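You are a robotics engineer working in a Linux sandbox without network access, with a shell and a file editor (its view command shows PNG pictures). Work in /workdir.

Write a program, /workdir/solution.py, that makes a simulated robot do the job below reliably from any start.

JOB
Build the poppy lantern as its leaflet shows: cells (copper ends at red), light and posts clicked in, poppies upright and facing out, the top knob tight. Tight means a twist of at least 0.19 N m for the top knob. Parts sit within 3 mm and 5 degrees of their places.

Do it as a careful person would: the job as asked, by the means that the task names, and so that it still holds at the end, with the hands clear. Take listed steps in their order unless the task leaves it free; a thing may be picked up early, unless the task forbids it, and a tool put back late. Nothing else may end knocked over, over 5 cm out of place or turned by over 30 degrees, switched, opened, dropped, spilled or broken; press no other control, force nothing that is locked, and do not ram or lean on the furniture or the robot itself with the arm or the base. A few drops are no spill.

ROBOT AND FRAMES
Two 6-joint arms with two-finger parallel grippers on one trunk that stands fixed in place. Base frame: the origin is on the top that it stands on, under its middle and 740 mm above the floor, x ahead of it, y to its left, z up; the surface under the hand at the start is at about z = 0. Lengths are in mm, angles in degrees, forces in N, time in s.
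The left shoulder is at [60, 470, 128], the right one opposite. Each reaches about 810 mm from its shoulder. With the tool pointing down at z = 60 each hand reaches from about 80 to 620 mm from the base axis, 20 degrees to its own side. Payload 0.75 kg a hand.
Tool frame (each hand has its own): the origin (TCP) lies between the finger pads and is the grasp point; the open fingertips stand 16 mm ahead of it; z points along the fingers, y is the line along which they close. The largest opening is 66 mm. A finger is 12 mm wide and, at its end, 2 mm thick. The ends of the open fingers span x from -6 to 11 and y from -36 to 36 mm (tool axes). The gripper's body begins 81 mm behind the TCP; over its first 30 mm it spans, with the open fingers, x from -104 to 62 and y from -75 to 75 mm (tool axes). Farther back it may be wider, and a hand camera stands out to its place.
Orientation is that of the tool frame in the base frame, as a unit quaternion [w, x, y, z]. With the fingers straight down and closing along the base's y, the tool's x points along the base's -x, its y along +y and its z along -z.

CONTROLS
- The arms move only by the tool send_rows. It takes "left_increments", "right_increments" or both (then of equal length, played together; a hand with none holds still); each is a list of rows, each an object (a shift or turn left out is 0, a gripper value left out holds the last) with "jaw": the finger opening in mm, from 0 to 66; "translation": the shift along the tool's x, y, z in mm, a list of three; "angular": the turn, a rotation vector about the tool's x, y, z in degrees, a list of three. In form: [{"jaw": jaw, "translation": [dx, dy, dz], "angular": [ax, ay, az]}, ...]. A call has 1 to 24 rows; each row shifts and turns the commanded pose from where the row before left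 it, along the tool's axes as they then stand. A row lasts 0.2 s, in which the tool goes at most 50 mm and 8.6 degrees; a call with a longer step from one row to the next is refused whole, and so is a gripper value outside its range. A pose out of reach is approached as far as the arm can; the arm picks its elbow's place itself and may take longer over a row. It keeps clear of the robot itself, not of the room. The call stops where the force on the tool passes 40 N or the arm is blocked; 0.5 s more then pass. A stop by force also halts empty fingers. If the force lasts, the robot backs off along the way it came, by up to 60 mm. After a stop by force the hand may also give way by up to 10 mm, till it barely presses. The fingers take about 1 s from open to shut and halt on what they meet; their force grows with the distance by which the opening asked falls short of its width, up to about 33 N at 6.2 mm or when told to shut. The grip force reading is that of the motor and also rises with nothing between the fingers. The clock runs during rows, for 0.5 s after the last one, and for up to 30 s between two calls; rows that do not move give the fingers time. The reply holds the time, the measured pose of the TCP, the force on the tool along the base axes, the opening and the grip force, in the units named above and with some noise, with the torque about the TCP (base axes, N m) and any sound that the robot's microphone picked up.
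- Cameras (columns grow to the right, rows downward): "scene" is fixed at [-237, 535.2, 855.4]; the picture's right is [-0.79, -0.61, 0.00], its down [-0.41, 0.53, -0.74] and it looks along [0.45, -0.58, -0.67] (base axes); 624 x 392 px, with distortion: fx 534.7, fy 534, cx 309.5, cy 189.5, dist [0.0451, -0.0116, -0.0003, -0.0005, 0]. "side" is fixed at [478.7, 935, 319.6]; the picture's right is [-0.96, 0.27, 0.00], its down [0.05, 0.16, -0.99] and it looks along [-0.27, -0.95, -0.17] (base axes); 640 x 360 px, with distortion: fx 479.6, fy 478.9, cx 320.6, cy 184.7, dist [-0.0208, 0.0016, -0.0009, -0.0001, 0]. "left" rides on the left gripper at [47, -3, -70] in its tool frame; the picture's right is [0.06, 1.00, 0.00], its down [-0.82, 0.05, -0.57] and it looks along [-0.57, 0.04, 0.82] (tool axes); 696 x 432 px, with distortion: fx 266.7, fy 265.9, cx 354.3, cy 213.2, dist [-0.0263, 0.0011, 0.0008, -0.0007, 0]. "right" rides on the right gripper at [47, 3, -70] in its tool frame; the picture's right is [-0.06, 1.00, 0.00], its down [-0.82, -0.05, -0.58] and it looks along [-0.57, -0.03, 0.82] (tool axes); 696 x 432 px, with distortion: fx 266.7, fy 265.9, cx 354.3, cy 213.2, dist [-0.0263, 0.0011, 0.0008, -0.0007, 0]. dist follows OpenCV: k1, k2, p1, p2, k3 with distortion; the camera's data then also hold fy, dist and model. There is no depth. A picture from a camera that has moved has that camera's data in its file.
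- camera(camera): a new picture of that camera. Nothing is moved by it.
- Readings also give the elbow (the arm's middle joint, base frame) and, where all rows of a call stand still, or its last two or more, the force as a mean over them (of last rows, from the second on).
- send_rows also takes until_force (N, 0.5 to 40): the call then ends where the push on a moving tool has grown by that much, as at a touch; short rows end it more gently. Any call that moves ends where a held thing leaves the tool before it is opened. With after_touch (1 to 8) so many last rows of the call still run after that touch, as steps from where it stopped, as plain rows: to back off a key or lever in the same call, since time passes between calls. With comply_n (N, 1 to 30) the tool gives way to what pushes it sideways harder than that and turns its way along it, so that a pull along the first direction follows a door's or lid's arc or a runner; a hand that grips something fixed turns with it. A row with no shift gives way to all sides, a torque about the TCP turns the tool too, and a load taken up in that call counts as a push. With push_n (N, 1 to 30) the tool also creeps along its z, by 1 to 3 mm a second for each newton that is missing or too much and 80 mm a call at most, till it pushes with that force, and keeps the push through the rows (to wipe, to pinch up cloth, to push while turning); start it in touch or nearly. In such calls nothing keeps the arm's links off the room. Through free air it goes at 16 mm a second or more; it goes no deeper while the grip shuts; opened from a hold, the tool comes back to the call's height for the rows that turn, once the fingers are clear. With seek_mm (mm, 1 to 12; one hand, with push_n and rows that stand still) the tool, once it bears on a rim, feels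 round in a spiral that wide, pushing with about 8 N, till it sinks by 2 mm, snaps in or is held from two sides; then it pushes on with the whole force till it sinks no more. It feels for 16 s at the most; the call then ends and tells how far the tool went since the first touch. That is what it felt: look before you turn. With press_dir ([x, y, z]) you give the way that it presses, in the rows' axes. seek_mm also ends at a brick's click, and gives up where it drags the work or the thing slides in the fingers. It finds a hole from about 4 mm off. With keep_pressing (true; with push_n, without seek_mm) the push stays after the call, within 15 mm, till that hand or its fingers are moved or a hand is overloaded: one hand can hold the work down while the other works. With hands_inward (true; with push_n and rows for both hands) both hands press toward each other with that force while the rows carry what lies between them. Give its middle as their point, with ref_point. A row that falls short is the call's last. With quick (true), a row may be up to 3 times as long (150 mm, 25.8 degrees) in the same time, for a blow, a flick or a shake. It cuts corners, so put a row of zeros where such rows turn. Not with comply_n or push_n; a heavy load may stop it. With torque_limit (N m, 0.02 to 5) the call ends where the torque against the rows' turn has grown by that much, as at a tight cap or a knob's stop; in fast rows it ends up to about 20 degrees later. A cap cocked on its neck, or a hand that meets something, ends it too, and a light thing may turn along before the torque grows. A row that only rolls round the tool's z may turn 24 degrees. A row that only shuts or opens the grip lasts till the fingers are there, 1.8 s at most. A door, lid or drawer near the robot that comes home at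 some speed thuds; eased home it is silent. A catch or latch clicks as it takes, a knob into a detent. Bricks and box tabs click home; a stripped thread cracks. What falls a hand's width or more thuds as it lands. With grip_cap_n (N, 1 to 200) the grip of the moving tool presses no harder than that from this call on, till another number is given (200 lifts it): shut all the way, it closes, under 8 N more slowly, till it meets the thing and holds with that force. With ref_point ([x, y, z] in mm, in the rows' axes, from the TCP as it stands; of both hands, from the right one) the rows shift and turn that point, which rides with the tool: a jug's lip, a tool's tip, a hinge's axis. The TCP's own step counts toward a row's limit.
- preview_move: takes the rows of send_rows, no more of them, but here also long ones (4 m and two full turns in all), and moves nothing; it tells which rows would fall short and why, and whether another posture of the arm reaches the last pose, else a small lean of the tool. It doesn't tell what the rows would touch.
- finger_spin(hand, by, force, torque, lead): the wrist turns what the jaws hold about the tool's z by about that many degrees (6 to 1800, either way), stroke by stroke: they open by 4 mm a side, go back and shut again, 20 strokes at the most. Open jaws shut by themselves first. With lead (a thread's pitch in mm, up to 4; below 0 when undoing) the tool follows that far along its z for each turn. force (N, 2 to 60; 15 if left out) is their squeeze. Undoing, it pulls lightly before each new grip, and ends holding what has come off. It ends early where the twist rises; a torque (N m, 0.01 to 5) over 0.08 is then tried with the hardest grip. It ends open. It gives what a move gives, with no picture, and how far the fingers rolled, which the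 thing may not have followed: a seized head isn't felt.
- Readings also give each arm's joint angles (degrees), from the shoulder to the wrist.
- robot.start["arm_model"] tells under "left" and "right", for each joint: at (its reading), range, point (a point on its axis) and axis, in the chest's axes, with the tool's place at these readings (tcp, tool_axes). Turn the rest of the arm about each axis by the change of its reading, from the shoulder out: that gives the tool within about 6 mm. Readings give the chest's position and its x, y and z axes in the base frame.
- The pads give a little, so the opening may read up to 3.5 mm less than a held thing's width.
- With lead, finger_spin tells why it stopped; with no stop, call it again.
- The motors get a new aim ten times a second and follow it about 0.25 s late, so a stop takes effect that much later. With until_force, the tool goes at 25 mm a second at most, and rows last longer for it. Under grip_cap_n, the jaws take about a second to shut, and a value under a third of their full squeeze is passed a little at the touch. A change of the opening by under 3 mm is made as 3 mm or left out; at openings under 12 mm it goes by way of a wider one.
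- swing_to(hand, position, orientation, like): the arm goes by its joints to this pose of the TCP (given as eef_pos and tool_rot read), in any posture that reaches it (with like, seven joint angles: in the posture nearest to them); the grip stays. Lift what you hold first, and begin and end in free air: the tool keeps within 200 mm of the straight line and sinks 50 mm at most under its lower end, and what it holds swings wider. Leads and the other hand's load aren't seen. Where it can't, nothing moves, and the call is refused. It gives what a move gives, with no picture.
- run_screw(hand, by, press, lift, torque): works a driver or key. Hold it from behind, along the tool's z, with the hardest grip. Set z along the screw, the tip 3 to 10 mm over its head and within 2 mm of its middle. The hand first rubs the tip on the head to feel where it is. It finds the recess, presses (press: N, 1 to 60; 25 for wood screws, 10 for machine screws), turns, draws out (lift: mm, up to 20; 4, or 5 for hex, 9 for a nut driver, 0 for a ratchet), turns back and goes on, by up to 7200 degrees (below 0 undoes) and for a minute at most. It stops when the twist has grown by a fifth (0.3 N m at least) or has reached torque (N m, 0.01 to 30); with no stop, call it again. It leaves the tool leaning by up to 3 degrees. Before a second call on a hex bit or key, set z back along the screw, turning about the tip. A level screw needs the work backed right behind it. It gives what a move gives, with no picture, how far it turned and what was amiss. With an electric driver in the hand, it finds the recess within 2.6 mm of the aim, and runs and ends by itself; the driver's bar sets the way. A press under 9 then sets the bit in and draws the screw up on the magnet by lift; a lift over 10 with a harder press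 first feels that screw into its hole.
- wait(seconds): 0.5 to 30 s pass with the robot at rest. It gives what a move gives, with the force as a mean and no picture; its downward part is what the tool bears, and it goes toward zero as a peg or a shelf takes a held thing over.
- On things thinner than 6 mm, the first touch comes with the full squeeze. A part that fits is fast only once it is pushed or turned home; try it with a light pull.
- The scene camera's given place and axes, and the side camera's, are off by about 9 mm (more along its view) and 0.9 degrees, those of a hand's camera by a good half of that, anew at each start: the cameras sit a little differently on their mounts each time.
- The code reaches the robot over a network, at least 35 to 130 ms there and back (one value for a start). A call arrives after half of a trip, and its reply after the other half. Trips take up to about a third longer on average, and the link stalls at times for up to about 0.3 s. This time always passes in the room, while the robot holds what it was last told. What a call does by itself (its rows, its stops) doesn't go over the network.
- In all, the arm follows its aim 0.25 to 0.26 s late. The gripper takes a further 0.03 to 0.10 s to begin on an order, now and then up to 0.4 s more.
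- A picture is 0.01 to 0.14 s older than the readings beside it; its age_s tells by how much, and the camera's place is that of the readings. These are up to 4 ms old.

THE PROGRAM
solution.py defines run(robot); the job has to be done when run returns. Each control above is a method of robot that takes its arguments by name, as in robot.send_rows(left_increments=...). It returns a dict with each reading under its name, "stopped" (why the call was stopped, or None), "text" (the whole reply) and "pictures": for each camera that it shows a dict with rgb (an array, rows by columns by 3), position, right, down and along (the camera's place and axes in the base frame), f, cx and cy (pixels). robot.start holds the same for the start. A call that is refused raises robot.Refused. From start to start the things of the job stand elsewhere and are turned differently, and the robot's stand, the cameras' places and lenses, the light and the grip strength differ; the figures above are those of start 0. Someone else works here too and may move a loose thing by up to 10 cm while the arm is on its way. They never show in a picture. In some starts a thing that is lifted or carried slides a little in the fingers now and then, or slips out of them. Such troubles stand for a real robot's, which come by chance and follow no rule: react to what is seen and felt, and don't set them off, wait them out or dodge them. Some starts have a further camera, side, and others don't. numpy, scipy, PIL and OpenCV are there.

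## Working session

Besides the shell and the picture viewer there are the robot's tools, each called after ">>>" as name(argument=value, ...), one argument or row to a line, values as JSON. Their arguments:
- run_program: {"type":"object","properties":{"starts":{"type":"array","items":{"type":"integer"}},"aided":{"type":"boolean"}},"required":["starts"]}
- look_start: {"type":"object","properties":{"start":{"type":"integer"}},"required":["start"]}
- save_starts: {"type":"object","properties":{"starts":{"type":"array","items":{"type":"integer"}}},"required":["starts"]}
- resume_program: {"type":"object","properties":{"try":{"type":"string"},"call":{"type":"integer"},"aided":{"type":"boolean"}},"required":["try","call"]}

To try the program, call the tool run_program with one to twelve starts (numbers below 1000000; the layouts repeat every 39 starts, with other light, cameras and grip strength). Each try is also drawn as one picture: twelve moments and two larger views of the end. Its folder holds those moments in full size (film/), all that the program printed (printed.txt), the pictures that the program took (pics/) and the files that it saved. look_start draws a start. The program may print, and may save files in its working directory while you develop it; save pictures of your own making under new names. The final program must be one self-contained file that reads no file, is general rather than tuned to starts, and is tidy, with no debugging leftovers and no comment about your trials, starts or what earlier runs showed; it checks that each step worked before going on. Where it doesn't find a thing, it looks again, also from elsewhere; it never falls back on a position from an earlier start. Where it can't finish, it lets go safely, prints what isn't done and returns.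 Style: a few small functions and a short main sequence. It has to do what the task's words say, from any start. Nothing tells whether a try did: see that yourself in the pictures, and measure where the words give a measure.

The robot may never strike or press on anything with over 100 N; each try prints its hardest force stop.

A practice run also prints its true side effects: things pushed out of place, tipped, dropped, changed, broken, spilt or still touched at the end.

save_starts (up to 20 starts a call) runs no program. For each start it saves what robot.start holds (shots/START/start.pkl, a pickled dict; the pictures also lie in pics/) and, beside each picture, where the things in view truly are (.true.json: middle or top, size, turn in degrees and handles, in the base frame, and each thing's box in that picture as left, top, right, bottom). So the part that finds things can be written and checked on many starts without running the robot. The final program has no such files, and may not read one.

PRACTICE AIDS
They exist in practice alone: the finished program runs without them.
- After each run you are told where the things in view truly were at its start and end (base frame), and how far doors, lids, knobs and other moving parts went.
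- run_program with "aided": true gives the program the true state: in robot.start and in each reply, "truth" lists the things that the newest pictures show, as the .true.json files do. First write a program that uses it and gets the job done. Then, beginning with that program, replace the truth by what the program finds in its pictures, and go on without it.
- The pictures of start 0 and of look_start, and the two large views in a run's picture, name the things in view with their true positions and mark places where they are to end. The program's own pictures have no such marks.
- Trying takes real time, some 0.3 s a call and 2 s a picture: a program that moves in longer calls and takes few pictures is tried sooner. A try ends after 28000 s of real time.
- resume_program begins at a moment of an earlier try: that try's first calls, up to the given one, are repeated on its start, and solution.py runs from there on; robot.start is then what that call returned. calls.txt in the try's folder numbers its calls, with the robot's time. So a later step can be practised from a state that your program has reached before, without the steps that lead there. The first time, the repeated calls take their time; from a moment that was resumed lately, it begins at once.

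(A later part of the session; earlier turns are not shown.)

```bash
cd /workdir && grep -v "^ *$\|^back\|^ settle " runs/023_start3/printed.txt | sed "s/'//g; s/\.0,/,/g" | cut -c1-130
```

```text
[67.29 -0.67 97.35 1.51 83.34 -13.12] [(base, 191, -141, 21, 102.0), (roof, 191, -140, 145, -79.0), (knob, 191, -140, 188, -78.0)]
settled t 1089.4 j6 -134.53 lag -0.01 d [0.16 5.25 4.58] F 5.2 M 0.02 w 24.2
down t 1091.9 j6 -134.6 lag 0.05 d [0.44 5.83 0.87] F 10.9 M 0.03 w 24.2
[(base, 191, -141, 21, 102.0), (roof, 191, -139, 145, -79.0), (knob, 191, -135, 185, 44.0)]
up t 1093.5 j6 -134.62 lag 0.11 d [-0.51 3.35 6.88] F -6.3 M 0.04 w 24.2
[(base, 191, -141, 21, 102.0), (roof, 191, -140, 145, -79.0), (knob, 190, -138, 191, 44.0)]
settled t 1103.4 j6 -134.83 lag 0.28 d [0.07 4.15 4.59] F 1.0 M 0.01 w 24.2
down t 1105.9 j6 -134.79 lag 0.2 d [-0.25 4.53 0.99] F 11.0 M 0.04 w 24.2
[(base, 191, -141, 21, 102.0), (roof, 191, -140, 145, -79.0), (knob, 190, -137, 185, 44.0)]
up t 1107.5 j6 -134.7 lag 0.17 d [-1.22 2.55 5.71] F -6.5 M 0.02 w 24.2
[(base, 191, -141, 21, 102.0), (roof, 191, -140, 145, -79.0), (knob, 189, -139, 190, 44.0)]
settled t 1124.8 j6 -134.38 lag -0.02 d [0.08 2.96 6.11] F 5.1 M 0.07 w 24.5
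down t 1127.3 j6 -134.25 lag -0.18 d [0.16 3.64 0.91] F 11.7 M 0.05 w 24.5
[(base, 191, -141, 21, 102.0), (roof, 191, -140, 145, -79.0), (knob, 191, -138, 185, 46.0)]
up t 1128.9 j6 -134.26 lag -0.13 d [-0.2 1.16 6.72] F -6.9 M 0.04 w 24.5
[(base, 191, -141, 21, 101.0), (roof, 190, -139, 151, -79.0), (knob, 191, -140, 191, 46.0)]
```

```bash
cd /workdir && cat build.sh && wc -l src/* && cat src/a_math.py src/b_arm.py
```

```text
#!/bin/bash
# build.sh y3  => dev build with that main
cd /workdir; cat src/[a-w]_*.py src/x_dev.py src/$1.py > solution.py; python -c "import solution"
   73 src/a_math.py
  163 src/b_arm.py
  111 src/c_space.py
  158 src/d_shapes.py
  144 src/e_vision.py
  163 src/f_find.py
   54 src/g_calibrate.py
  240 src/h_bench.py
  138 src/i_plan.py
  213 src/j_build.py
   58 src/x1.py
   48 src/x2.py
   49 src/x_dev.py
   65 src/y3.py
   19 src/y4.py
   22 src/y5.py
 1718 total
"""Builds the poppy lantern: cells, light stick, posts, panes, top frame, roof and knob.

Lengths are in mm, angles in degrees, poses are 4x4 matrices in the base frame.
"""
import functools
import itertools

import cv2
import numpy as np
from scipy import ndimage
from scipy.optimize import least_squares
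from scipy.spatial import ConvexHull
from scipy.spatial.distance import cdist
from scipy.spatial.transform import Rotation

norm = np.linalg.norm


class Trouble(Exception):
    """A step did not work."""


# ---------------------------------------------------------------- poses

def shift(x=0., y=0., z=0.):
    T = np.eye(4)
    T[:3, 3] = x, y, z
    return T


def turn(axis, angle):
    i, j = {'x': (1, 2), 'y': (2, 0), 'z': (0, 1)}[axis]
    c, s = np.cos(np.radians(angle)), np.sin(np.radians(angle))
    T = np.eye(4)
    T[i, i], T[i, j], T[j, i], T[j, j] = c, -s, s, c
    return T


def pose(R, p):
    T = np.eye(4)
    T[:3, :3], T[:3, 3] = R, p
    return T


def inv(T):
    return pose(T[:3, :3].T, -T[:3, :3].T @ T[:3, 3])


def apply(T, points):
    return np.asarray(points, float) @ T[:3, :3].T + T[:3, 3]


def twist(v):
    """The pose of a shift and a rotation vector."""
    return pose(cv2.Rodrigues(np.radians(v[3:]))[0], v[:3])


def untwist(T):
    return np.r_[T[:3, 3], Rotation.from_matrix(T[:3, :3]).as_rotvec(degrees=True)]


def wrap(angle, period=360):
    return (angle + period / 2) % period - period / 2


def heading(v):
    return np.degrees(np.arctan2(v[1], v[0]))


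DOWN = turn('y', 180)
UP = np.array([0., 0., 1.])


# ---------------------------------------------------------------- arms

SHOULDER = {'left': np.array([60., 470., 128.]), 'right': np.array([60., -470., 128.])}
MOUNT = {'left': twist([47.4, -3.2, -69.7, -28.06, -26.4, 83.64]),
         'right': twist([47.3, 2.8, -69.2, -26.84, -28.53, 90.22])}
LOWEST = np.array([-165, -98, 22, -165, 15, -168])
HIGHEST = np.array([165, 66, 172, 165, 122, 168])
UPPER_ARM, FOREARM, HAND = np.hypot(59.55, 300), 300, 200
KINK = heading([300, 59.55])


def links(hand, q):
    """The frames of the upper arm, the forearm and the tool."""
    upper = shift(*SHOULDER[hand]) @ turn('z', q[0]) @ turn('y', q[1])
    fore = upper @ shift(59.55, 0, 300) @ turn('y', q[2]) @ turn('z', q[3])
    return upper, fore, fore @ shift(z=FOREARM) @ turn('y', q[4]) @ shift(z=HAND) @ turn('z', q[5])


def forward(hand, q):
    return links(hand, q)[2]


def inverse(hand, T):
    """The joint angles for a tool pose, elbow up and wrist bent down; stretched if it is out of reach."""
    w = T[:3, 3] - HAND * T[:3, 2] - SHOULDER[hand]
    c = np.clip((w @ w - UPPER_ARM ** 2 - FOREARM ** 2) / (2 * UPPER_ARM * FOREARM), -1, 1)
    s = np.sqrt(1 - c * c)
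    waist, elbow = heading(w), heading([c, s]) + KINK
    shoulder = heading([w[2], norm(w[:2])]) - heading([UPPER_ARM + FOREARM * c, FOREARM * s]) - KINK
    M = (turn('y', -shoulder - elbow) @ turn('z', -waist) @ T)[:3, :3]
    wrist = heading(M[:2, 2]), heading([M[2, 2], norm(M[:2, 2])]), heading([-M[2, 0], M[2, 1]])
    return np.array([waist, shoulder, elbow, *wrist])


def in_range(q):
    return (LOWEST < q).all() and (q < HIGHEST).all()


def sag(q):
    """How far the soft joints hang below their aim."""
    reach = 300 * np.sin(np.radians(q[1] + q[2])) + UPPER_ARM * np.sin(np.radians(q[1] + KINK))
    return np.array([0, .0022 * reach, .5, 0, 0, 0])


PLAY = np.array([.3, 1.3, .8, .6, .7, .5])     # a free joint rests at most this far from its aim
LAG = np.array([.15, .8, .25, .15, -.05, .2])  # how far it trails at the end of a run-up
RUN_UP = np.array([.8, 2.6, 0, 1.4, 0, 1.4])
FRICTION = np.array([0, 1.3, .5, 0, .4, 0])    # how much more it trails once it has turned back


class Arm:
    """One arm with its camera. Joint angles q are true ones: readings plus calibrated offsets."""

    def __init__(self, robot, hand):
        self.robot, self.hand = robot, hand
        self.offsets, self.mount = np.zeros(6), MOUNT[hand]
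        self.load, self.lead, self.clicked, self.adrift = None, LAG, False, True
        self.note(robot.start)
        self.aim = self.reading - sag(self.reading)

    def note(self, reply):
        w, x, y, z = reply[self.hand + '_tool_rot']
        R = Rotation.from_quat([x, y, z, w]).as_matrix()
        self.reading = inverse(self.hand, pose(R, reply[self.hand + '_eef_pos']))
        self.width, self.support, self.reply = reply[self.hand + '_width'], reply[self.hand + '_wrist_force'][2], reply
        self.clicked |= any(sound in reply.get('heard', '') for sound in ('snap', 'click'))

    @property
    def q(self):
        return self.reading + self.offsets

    @property
    def T(self):
        return forward(self.hand, self.q)

    def solve(self, T):
        """Joint angles for T, or None if they are out of range."""
        q = inverse(self.hand, T)
        return q if in_range(q) else None

    def send(self, path, jaw=None, **options):
        """Aims at these joint angles, one row each."""
        for first in range(0, len(path), 24):
            rows = []
            for q in path[first:first + 24]:
                T = forward(self.hand, self.aim)
                step = untwist(inv(T) @ forward(self.hand, q - self.offsets - sag(q)))
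                step = np.r_[step[:3].round(1), step[3:].round(2)]
                rows.append({'translation': step[:3].tolist(), 'angular': step[3:].tolist()})
                self.aim = inverse(self.hand, T @ twist(step))
            if jaw is not None:
                rows[0]['jaw'] = float(np.clip(jaw, 0, 66))
            self.note(self.robot.send_rows(**{self.hand + '_increments': rows}, **options))
            if self.reply['stopped'] or 'push_n' in options:
                self.aim, self.adrift = self.reading - sag(self.reading), True
            if self.reply['stopped'] and not options:
                raise Trouble(f'the {self.hand} arm was stopped')

    @property
    def goal(self):
        """The joint angles that the present aim stands for."""
        return self.aim + self.offsets + sag(self.reading)

    def glide(self, way, speed=30):
        """Follows joint waypoints with a soft start and stop, at about speed mm a row."""
        way = np.array([self.goal, *way])
        dense = np.vstack([np.linspace(a, b, 6)[:-1] for a, b in zip(way, way[1:])] + [way[-1]])
        tools = [forward(self.hand, q) for q in dense]
        steps = [untwist(inv(a) @ b) for a, b in zip(tools, tools[1:])]
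        cost = np.cumsum([0] + [max(norm(s[:3]), 5 * norm(s[3:]), 1e-6) for s in steps]) / speed
        rows = int(cost[-1]) + 3
        pace = np.minimum(1, np.minimum(np.arange(1, rows + 1), np.arange(rows, 0, -1)) / 3)
        at = np.cumsum(pace) / pace.sum() * cost[-1]
        self.send(np.stack([np.interp(at, cost, joint) for joint in dense.T], 1))

    def settle(self, T, tip, tolerance):
        """Comes down to T, again and again in the same way, till the point tip is that near its place."""
        q = inverse(self.hand, T)
        back, self.lead = inverse(self.hand, shift(z=10) @ T) - q - RUN_UP, LAG.copy()
        self.glide([q + self.lead + back], 15)
        for attempt in range(12):
            self.send([q + self.lead + f * back for f in (1, 1, .8, .6, .42, .27, .15, .06, 0)])
            miss = apply(T, tip) - apply(self.T, tip)
            log('   settle', miss, q - self.q)  #dev
            if norm(miss * (1, 1, .3)) < tolerance * (1 + .12 * attempt):
                break
            self.lead += (q - self.q) / (1.5 + attempt)

    def height(self, T):
        return self.T[2, 3] - T[2, 3]

    def plumb(self, T, height, speed=4):
        """Goes straight down or up to that height over T, leading the joints by their friction."""
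        start = forward(self.hand, self.goal - self.lead)[2, 3] - T[2, 3]
        way = np.array([inverse(self.hand, shift(z=z) @ T) for z in np.linspace(start, height, 7)])
        rising = FRICTION * np.clip(way[-1] - way[0], -1, 1) if height > max(start, 5) else 0
        self.glide(way[1:] + self.lead + rising, speed)

    def rise(self, T, height):
        self.plumb(T, height, 8)
        if self.adrift:
            self.resync()

    def feel(self, force):
        """Presses down, and feels round for the hole where the load bears on a rim."""
        self.send([self.goal] * 2, push_n=force, seek_mm=3, press_dir=(-self.T[2, :3]).round(4).tolist())
        self.lead = np.zeros(6)

    def jaw(self, width):
        self.send([self.goal] * (4 if width else 6), jaw=width)

    def resync(self):
        """Sets the aim afresh, after the robot has shifted it by itself."""
        rest, self.adrift = self.reading - sag(self.reading), False
        self.aim = np.clip(self.aim, rest - PLAY, rest + PLAY)
        T = forward(self.hand, self.aim)
        x, y, z, w = Rotation.from_matrix(T[:3, :3]).as_quat().tolist()
        self.note(self.robot.swing_to(hand=self.hand, position=T[:3, 3].tolist(), orientation=[w, x, y, z]))

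    def look(self):
        return View(self, self.robot.camera(camera=self.hand)['pictures'][self.hand])
```

```bash
cd /workdir && cat src/c_space.py src/d_shapes.py src/e_vision.py
```

```text
# ---------------------------------------------------------------- free space

def finger_balls():
    balls = []
    for z, count in (14, 5), (10, 5), (5, 4), (-2, 3), (-10, 3), (-20, 3), (-32, 3), (-46, 4), (-62, 3):
        back = min(15 - z, 56)
        r = 1.1 + .165 * back
        xs = np.linspace(-2 - .42 * back + r, 9.3 + .28 * back - r, count)
        balls += [(x, .095 * back + r, z, r) for x in xs]
    return np.array(balls)


FINGER_BALLS = finger_balls()
BODY_BALLS = np.array([(x, y, -90, 19) for x in (-9, 9) for y in np.linspace(-64, 64, 8)]
                      + [(52, 0, -82, 16), (35, 0, -88, 10), (0, 0, -122, 35), (-28, 0, -112, 24),
                         (0, 0, -160, 42), (0, 0, -200, 42)]
                      + [(x, y, z, 22) for x, z in ((-90, -114), (-68, -124), (-50, -130)) for y in (-9, 9)])
FOREARM_BALLS = np.array([(0, 0, z, r) for z, r in ((0, 40), (50, 28), (90, 26), (130, 26), (170, 28),
                                                    (205, 32), (240, 34))])
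UPPER_BALLS = np.array([(0, 0, z, 28) for z in range(60, 301, 48)])
PLINTH_BALLS = np.array([(0, 0, -80, 80), (0, 0, -10, 70)]
                        + [(80 * np.cos(a), 80 * np.sin(a), -128, 26) for a in np.arange(16) * np.pi / 8])
POLE_BALLS = np.array([(5, 0, 20, 55), (0, 0, 65, 42)] + [(-.2 * z + 15, 0, z, 34) for z in range(100, 560, 40)])


def placed(T, balls):
    return np.c_[apply(T, balls[:, :3]), balls[:, 3]]


def hand_balls(width):
    finger = FINGER_BALLS + [0, width / 2, 0, 0]
    return np.vstack([finger, finger * [1, -1, 1, 1], BODY_BALLS])


def ball_gap(a, b):
    return (cdist(a[:, :3], b[:, :3]) - a[:, 3:] - b[:, 3]).min()


class Space:
    """What one arm has to keep clear of: the table, the things on it and the robot itself."""

    def __init__(self, arm, things, other=None):
        self.arm = arm
        boxes = [(inv(t.T @ shift(*middle)), half) for t in things for middle, half in t.kind.boxes]
        self.turns = np.array([T[:3, :3] for T, _ in boxes]).reshape(-1, 3).T
        self.shifts = np.array([T[:3, 3] for T, _ in boxes]).ravel()
        self.halves = np.array([half for _, half in boxes]).ravel()
        self.balls = np.vstack([POLE_BALLS] + [PLINTH_BALLS + [*p, 0] for p in SHOULDER.values()])
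        if other:
            upper, fore, tool = links(other.hand, other.q)
            self.balls = np.vstack([self.balls, placed(upper, UPPER_BALLS), placed(fore, FOREARM_BALLS),
                                    placed(tool, self.body(other.width, other.load))])

    @staticmethod
    def body(width, load=None):
        """The hand and what it holds, in the tool frame."""
        return np.vstack([hand_balls(width)] + ([placed(load.grip, load.kind.balls)] if load else []))

    def gap(self, q, body):
        """The least distance from the arm with this hand to anything."""
        upper, fore, tool = links(self.arm.hand, q)
        hand, fore, upper = placed(tool, body), placed(fore, FOREARM_BALLS), placed(upper, UPPER_BALLS)
        balls = np.vstack([hand, fore, upper[3:]])
        own = ball_gap(hand, np.vstack([fore[:-1], upper])) + 14
        return min(self.clearance(balls), (balls[:, 2] - balls[:, 3]).min(), own)

    def clearance(self, balls):
        beyond = np.maximum(np.abs(balls[:, :3] @ self.turns + self.shifts) - self.halves, 0) ** 2
        boxes = np.sqrt(beyond.reshape(len(balls), -1, 3).sum(2).min(1, initial=1e6)) - balls[:, 3]
        return min(boxes.min(), ball_gap(balls, self.balls))

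    def room(self, T, body):
        q = self.arm.solve(T)
        return -1 if q is None else self.gap(q, body)

    def passes(self, a, b, body, margin):
        """Whether the joint move from a to b keeps the margin; near its ends their own gaps will do."""
        steps = int(np.abs(b - a) @ [9, 9, 8, 5, 5, 2] / 15) + 2
        first, last = self.gap(a, body), self.gap(b, body)
        for k in np.argsort(np.arange(steps) * .618 % 1):
            q = a + (b - a) * (k + .5) / steps
            need = min(margin, first - 1 + k, last - 1 + steps - 1 - k)
            if self.gap(q, body) < need:
                return False
        return True

    def raised(self, q, by):
        """q with the tool lifted, and drawn in as far as the reach demands."""
        T = forward(self.arm.hand, q)
        inward = (SHOULDER[self.arm.hand] - T[:3, 3]) * [1, 1, 0]
        lifted = (self.arm.solve(shift(*(f * inward + by * UP)) @ T) for f in (0, .05, .1, .2, .3))
        return next((p for p in lifted if p is not None), q)

    def route(self, goal, body, margin=20):
        """Joint waypoints from where the arm stands to the goal, or None."""
        start, rng = self.arm.q, np.random.default_rng(0)
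        lifts = [(0, 0), (60, 60), (120, 40), (40, 120), (120, 120), (200, 200)]
        for attempt in range(150):
            up, down = lifts[attempt % len(lifts)]
            way = [self.raised(start, up), self.raised(goal, down), goal] if up else [goal]
            if attempt >= len(lifts):
                via = (start + goal) / 2 + rng.normal([0, -15, -5, 0, 0, 0], [20, 15, 20, 25, 20, 40])
                if not in_range(via):
                    continue
                way.insert(len(way) // 2, via)
            if (all(self.gap(q, body) > margin for q in way[:-1])
                    and all(self.passes(a, b, body, margin) for a, b in zip([start] + way, way))):
                return way
        return None


# ---------------------------------------------------------------- shapes

QUARTERS = [turn('z', angle) for angle in (0, 90, 180, 270)]


def block(x, y, z):
    return np.array(list(itertools.product(x, y, z)), float)


def ring(radius, z, sides=24):
    a = np.arange(sides) * 2 * np.pi / sides
    return np.c_[radius * np.cos(a), radius * np.sin(a), np.full(sides, z)]


def lathe(*profile, sides=24):
    return np.vstack([ring(radius, z, sides) for radius, z in profile])


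def square(half, z):
    return apply(turn('z', 45), ring(half * 2 ** .5, z, 4))


def slab(half, bottom, top):
    return block((-half, half), (-half, half), (bottom, top))


def fourfold(points, x=0, y=0):
    return [apply(Q @ shift(x, y), points) for Q in QUARTERS]


def hull_edges(points):
    """The planes of a convex solid, and its edges with the normals of their two faces."""
    hull = ConvexHull(points)
    normals, edges = hull.equations[:, :3], []
    for i, (corners, neighbours) in enumerate(zip(hull.simplices, hull.neighbors)):
        edges += [(*points[np.delete(corners, k)], normals[i], normals[j])
                  for k, j in enumerate(neighbours) if j > i and normals[i] @ normals[j] < .9999]
    return np.unique(hull.equations.round(5), axis=0), edges


class Kind:
    """The shape of a thing: convex solids, lines on them (a polyline and its face's normal), and faint bumps."""

    def __init__(self, name, solids, lines=(), bumps=(), step=2.):
        self.name, self.solids = name, solids
        self.planes, edges = zip(*map(hull_edges, solids))
        edges += ([(a, b, n, n) for line, n in lines for a, b in zip(line, line[1:])],)
        rows = []
        for k, group in enumerate(edges):
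            for a, b, n1, n2 in group:
                count = max(1, int(norm(b - a) / step))
                rows += [np.r_[a + (b - a) * (i + .5) / count, (b - a) / count, n1, n2, k] for i in range(count)]
        rows = np.array(rows)
        drawn = rows[:, 12] == len(solids)
        for k, planes in enumerate(self.planes):
            buried = (rows[:, :3] @ planes[:, :3].T + planes[:, 3]).max(1) < .05
            keep = drawn | ~buried | (rows[:, 12] == k)
            rows, drawn = rows[keep], drawn[keep]
        self.points, self.pieces, self.left, self.right = np.split(rows[:, :12], 4, 1)
        self.drawn, self.sharp = drawn, (self.left * self.right).sum(1) < .7
        self.boxes = [((s.max(0) + s.min(0)) / 2, np.ptp(s, axis=0) / 2) for s in (*solids, *bumps)]
        corners = np.vstack(solids)
        self.middle, self.half = (corners.max(0) + corners.min(0)) / 2, np.ptp(corners, axis=0) / 2
        self.bottom, radius = corners[:, 2].min(), min(self.half.min(), 8)
        fill = block(*(np.linspace(radius - h, h - radius, int(np.ceil(h / 12 + .3))) for h in self.half))
        self.balls = np.c_[fill + self.middle, np.full(len(fill), radius)]

    def hides(self, eye, points, grow=-.15):
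        """Which points this shape covers for the eye."""
        hidden = np.zeros(len(points), bool)
        for planes in self.planes:
            a = planes[:, :3] @ eye + planes[:, 3] - grow
            b = points @ planes[:, :3].T + planes[:, 3] - grow
            t = a / np.where(a == b, 1e-9, a - b)
            enters = np.where(a > 0, np.where(b < 0, t, 2), 0).max(1)
            leaves = np.where((a <= 0) & (b > 0), t, 1).min(1)
            hidden |= enters < leaves
        return hidden

    def outline(self, eye):
        """The indices of the edge points that the eye sees."""
        toward = eye - self.points
        left, right = (toward * self.left).sum(1) > 0, (toward * self.right).sum(1) > 0
        facing = (toward * self.left).sum(1) > .4 * norm(toward, axis=1)
        i = np.flatnonzero((left != right) | (left & self.sharp) | (facing & self.drawn))
        return i[~self.hides(eye, self.points[i])]


def openings(loops):
    return [(np.vstack([loop, loop[:1]]), UP) for loop in loops]


ALONG_X = turn('y', 90)
POST_SOCKETS = (-58.5, -19.5, 19.5, 58.5)
RACK_SLOTS = (-54, -18, 18, 54)

BASE = Kind('base', [slab(62, 0, 26)] + [block((x - 1.6, x + 1.6), (y - 7.7, y + 7.7), (25, 40))
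                                          for x in (-27.7, 27.7) for y in (-26, 26)],
            openings(fourfold(square(5.25, 26), 46, 46) + [square(6.6, 26)]),
            [block((x - 2.5, x + 2.5), (y - 10.5, y + 10.5), (26, 35)) for x in (-20, 20) for y in (-26, 26)])
CELL = Kind('cell', [apply(ALONG_X, lathe((7, -24.5), (7, 24.3)))],
            [(apply(ALONG_X, ring(7.01, 8.4)[[k - 1, k]]), apply(ALONG_X, ring(1, 0, 48)[2 * k - 1]))
             for k in range(24)])
CHIP = np.array([(9.7, -1.8, -2.5), (9.7, 1.8, -2.5), (9.7, 1.8, 2.5), (9.7, -1.8, 2.5), (9.7, -1.8, -2.5)])
STICK = Kind('light stick', [lathe((9, 8), (9, 58.7), (7.8, 59.8)), lathe((10.5, 0), (10.5, 12)), slab(6, -11.8, 1)],
             [(apply(turn('z', a) @ shift(z=z + .3), CHIP), turn('z', a)[:3, 0])
              for a in range(0, 360, 45) for z in (20, 30, 40, 50)])
POST = Kind('post', fourfold(np.vstack([block((2.2, 8), (2.2, 8), (0, 90)), block((4, 8), (4, 8), (95.3,))]))
            + [slab(4, 0, 94.5), slab(4.9, -12, 1), lathe((3.55, 92), (3.55, 101.8), (2, 103.3), sides=16)])
PANE = Kind('pane', [block((-1.5, 1.5), (-41, 41), (0, 92))])
FRAME = Kind('top frame', [slab(56.1, 0, 6.8), lathe((10.3, 6), (10.3, 24)), lathe((2.8, 23), (2.8, 48), sides=12)],
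             openings(fourfold(ring(4.3, 6.8, 12), 46, 46) + fourfold(square(16.7, 6.8), 21.5, 21.5)))
ROOF = Kind('roof', [np.vstack([slab(61, 0, 5), [(0, 0, 26)]]), lathe((14, 10), (14, 37))],
            openings([ring(3.8, 37, 12)]))
KNOB = Kind('knob', [lathe((12, 0), (13, 12), (13, 18), (10.3, 23.5), (5.5, 28), (.5, 30), sides=8)])
STAND = Kind('stand', [block((-110, 19.5), (-74.7, 74.7), (0, 4.5))]
             + [slab(8.3, 4, 19) + (0, y, 0) for y in POST_SOCKETS],
             bumps=[slab(10, 4, 19) + (-68, -45, 0)]
             + [block((x - 10.5, x + 10.5), (y - 2.5, y + 2.5), (4, 15)) for x in (-88, -48) for y in (16, 54)])
RACK = Kind('rack', [block((-67.5, 67.5), (-50, 50), (0, 5))]
            + [block((x - 5.3, x + 5.3), (-45.5, 45.5), (4, 19)) for x in RACK_SLOTS],
            openings([square(1, 19) * (2.6, 43, 1) + (x, 0, 0) for x in RACK_SLOTS]))
LEAFLET = Kind('leaflet', [block((0, 3), (-211, 211), (0, 294))], step=6)
WALL = Kind('wall', [block((-500, 900), (-80, 0), (0, 900))], step=999)


@functools.cache
def hand_kind(width):
    finger = np.vstack([block((-1.5, 8.8), (0, 1.7), (15,)), block((-21, 19), (4.9, 24.4), (-37,)),
                        block((-25, 27), (6, 30), (-45, -62))]) + (0, width / 2, 0)
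    return Kind('hand', [finger, finger * (1, -1, 1), block((-104, 30), (-75, 75), (-200, -78))], step=50)


class Thing:
    """A thing of some kind at the pose T, maybe in a seat, and home once it is fitted for good.

    While it is held, grip is its pose in the tool frame.
    """

    def __init__(self, kind, T, seat=None):
        self.kind, self.T, self.seat, self.grip, self.home = kind, T, seat, None, False

    @property
    def middle(self):
        return apply(self.T, self.kind.middle)


class Seat:
    """A place on a carrier, or on the table, into which a thing slides down by depth."""

    def __init__(self, carrier, place, depth=0):
        self.carrier, self.place, self.depth = carrier, place, depth

    @property
    def T(self):
        return self.carrier.T @ self.place if self.carrier else self.place


# ---------------------------------------------------------------- pictures

LINEAR = (np.arange(256, dtype=np.float32) / 255) ** 2.2
COLOURS = 'red', 'blue', 'copper', 'yellow', 'wood', 'dark', 'pale'


def ramp(x, zero, one):
    return np.clip((x - zero) / (one - zero), 0, 1)


def sample(image, uv, way=cv2.INTER_LINEAR):
    uv = uv.astype(np.float32)
    return cv2.remap(image, uv[..., 0], uv[..., 1], way, borderMode=cv2.BORDER_REPLICATE)


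class View:
    """A picture from a hand's camera."""

    def __init__(self, arm, picture):
        self.arm, self.rgb = arm, np.asarray(picture['rgb'])
        self.focus = np.array([picture['f'], picture['fy']])
        self.centre, self.dist = np.array([picture['cx'], picture['cy']]), picture['dist']
        axes = Rotation.from_matrix(np.array([picture['right'], picture['down'], picture['along']]).T)
        self.reading = inverse(arm.hand, pose(axes.as_matrix(), picture['position']) @ inv(MOUNT[arm.hand]))
        self.fingers = hand_kind(round(arm.width))
        self.place()

    def place(self):
        self.tool = forward(self.arm.hand, self.reading + self.arm.offsets)
        self.T = self.tool @ self.arm.mount

    def light(self):
        return LINEAR[self.rgb]

    def tones(self):
        return np.log(cv2.GaussianBlur(self.rgb.astype(np.float32), (0, 0), .7) + 4)

    def colours(self):
        """How much each pixel has of each of COLOURS, judged against the table's; last, where no finger is."""
        r, g, b = np.moveaxis(self.tones - self.arm.wood, 2, 0)
        r, b = r - g, b - g
        grey = ramp(r, -.04, -.1) * ramp(r, -.4, -.3) * ramp(b, .04, .12)
        free = np.ones(g.shape, np.float32)
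        for finger in self.fingers.solids[:2]:
            corners = self.pixels(apply(inv(self.arm.mount), finger))[0]
            cv2.fillConvexPoly(free, cv2.convexHull(corners.round().astype(np.int32)), 0)
        colours = dict(red=ramp(r, .25, .5) * ramp(b, -.1, .05), blue=ramp(r, -.3, -.45),
                       copper=ramp(r, .06, .2) * ramp(b, -.05, -.2),
                       yellow=ramp(b + 1.5 * r, -.06, -.2) * ramp(r, .02, -.04) * ramp(g, -.2, .1),
                       wood=ramp(np.hypot(r, b), .14, .07) * ramp(g, -1.1, -.8),
                       dark=grey * ramp(g, -.1, -.35), pale=grey * ramp(g, -.3, 0))
        return np.dstack([colours[name] for name in COLOURS] + [free]) * cv2.erode(free, np.ones((7, 7)))[..., None]

    def colours_at(self, points):
        """The colours at a grid of points; all zero where they are not in the picture."""
        uv, inside = self.pixels(apply(inv(self.T), points))
        return sample(self.colours, uv) * inside[..., None]

    def pixels(self, points):
        """The pixels of points in the camera's frame, and which of them lie in the picture."""
        x, y = (points[..., k] / np.maximum(points[..., 2], 1) for k in (0, 1))
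        k1, k2, p1, p2, _ = self.dist
        r = np.minimum(x * x + y * y, 4)
        gain = 1 + r * (k1 + r * k2)
        uv = np.stack([x * gain + 2 * p1 * x * y + p2 * (r + 2 * x * x),
                       y * gain + 2 * p2 * x * y + p1 * (r + 2 * y * y)], -1) * self.focus + self.centre
        inside = (points[..., 2] > 10) & (uv > 3).all(-1) & (uv < np.array(self.rgb.shape[1::-1]) - 4).all(-1)
        return uv, inside

    def clear(self, points, things):
        """Which points neither the fingers nor these things hide."""
        free = np.ones(len(points), bool)
        for kind, T in [(self.fingers, self.tool)] + [(t.kind, t.T) for t in things]:
            eye, local = apply(inv(T), self.T[:3, 3]), apply(inv(T), points)
            free &= ~kind.hides(eye, local, .8 if kind is self.fingers else -.3)
        return free

    def outline(self, kind, T, things):
        """Where a thing's edges should show: pixels, normals, weights, and their shift per twist of the thing."""
        seen = inv(self.T) @ T
        i = kind.outline(inv(seen)[:3, 3])
        i = i[self.pixels(apply(seen, kind.points[i]))[1]]
        i = i[self.clear(apply(T, kind.points[i]), things)]
        points = apply(seen, kind.points[i])
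        uv = self.pixels(points)[0]
        along = self.pixels(apply(seen, kind.points[i] + .1 * kind.pieces[i]))[0] - uv
        length = norm(along, axis=1) + 1e-9
        normal = along[:, ::-1] * (1, -1) / length[:, None]
        across = np.c_[normal, -(normal * points[:, :2]).sum(1) / points[:, 2]] * self.focus[0] / points[:, 2:]
        across = across @ seen[:3, :3]
        return uv, normal, np.minimum(1, length / .3), np.c_[across, np.radians(np.cross(kind.points[i], across))]

    def edges(self, uv, normal, reach):
        """At which offsets along each normal the picture has edges, and how clear they are, from 0 to 1."""
        t = np.arange(-reach - 1, reach + 1.01, .5)
        line, along = uv[:, None] + t[:, None] * normal[:, None], normal[:, None, ::-1] * (1, -1)
        profile = sum(sample(self.light, line + k * along, cv2.INTER_CUBIC) for k in (-1, 0, 1)) / 3
        slope = norm(profile[:, 3:] - profile[:, :-3], axis=2)
        level = norm(profile[:, 4:-1] + profile[:, 1:-4], axis=2) / 2
        before, here, after = slope[:, :-2], slope[:, 1:-1], slope[:, 2:]
        peak = (here > before) & (here >= after)
        offset = t[2:-3] + .25 + .25 * peak * (before - after) / np.where(peak, before - 2 * here + after, -1)
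        strength = (here / (.06 * (level + .002) ** .6)) ** 3
        return offset, peak * strength / (1 + strength)


class Fit:
    """The pose at which a shape's edges best match those in some pictures.

    spread is how far the guess may be off, in its own frame; slack is how far each camera's pose may be.
    """

    def __init__(self, kind, guess, spread, views, things=(), reaches=(8, 4, 2.5), slack=.5):
        spread = np.r_[spread, np.tile(slack * np.array([1, 1, 1, .5, .5, .5]), len(views))]
        x = np.zeros(len(spread))
        self.T, self.score, self.seen, self.sure = guess, 0, 0, np.diag(spread[:6] ** -2.)
        for reach in reaches:
            parts = []
            for k, view in enumerate(views):
                own = slice(6 + 6 * k, 12 + 6 * k)
                uv, normal, weight, moves = view.outline(kind, guess @ twist(x[:6]) @ twist(x[own]), things)
                if len(uv) > 5:
                    J = np.zeros((len(uv), len(x)))
                    J[:, :6] = J[:, own] = moves
                    parts.append((J, weight, *view.edges(uv, normal, reach)))
            if not parts:
                return
            J, weight, offset, strength = map(np.concatenate, zip(*parts))
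            step = np.zeros(len(x))
            for blur in np.geomspace(reach / 2, max(.5, reach / 8), 8):
                near = strength * np.exp(-.5 * ((offset - (J @ step)[:, None]) / blur) ** 2)
                found = near.sum(1) + 1e-9
                pull = weight * found / (found + .25)
                weighted = J.T * pull / (2 * blur) ** 2
                H = weighted @ J + np.diag(spread ** -2.)
                step = np.linalg.solve(H, weighted @ ((near * offset).sum(1) / found) - x / spread ** 2)
            x += step
        self.T, self.score, self.seen = guess @ twist(x[:6]), pull.sum() / weight.sum(), weight.sum()
        self.sure = np.linalg.inv(np.linalg.inv(H)[:6, :6])
```

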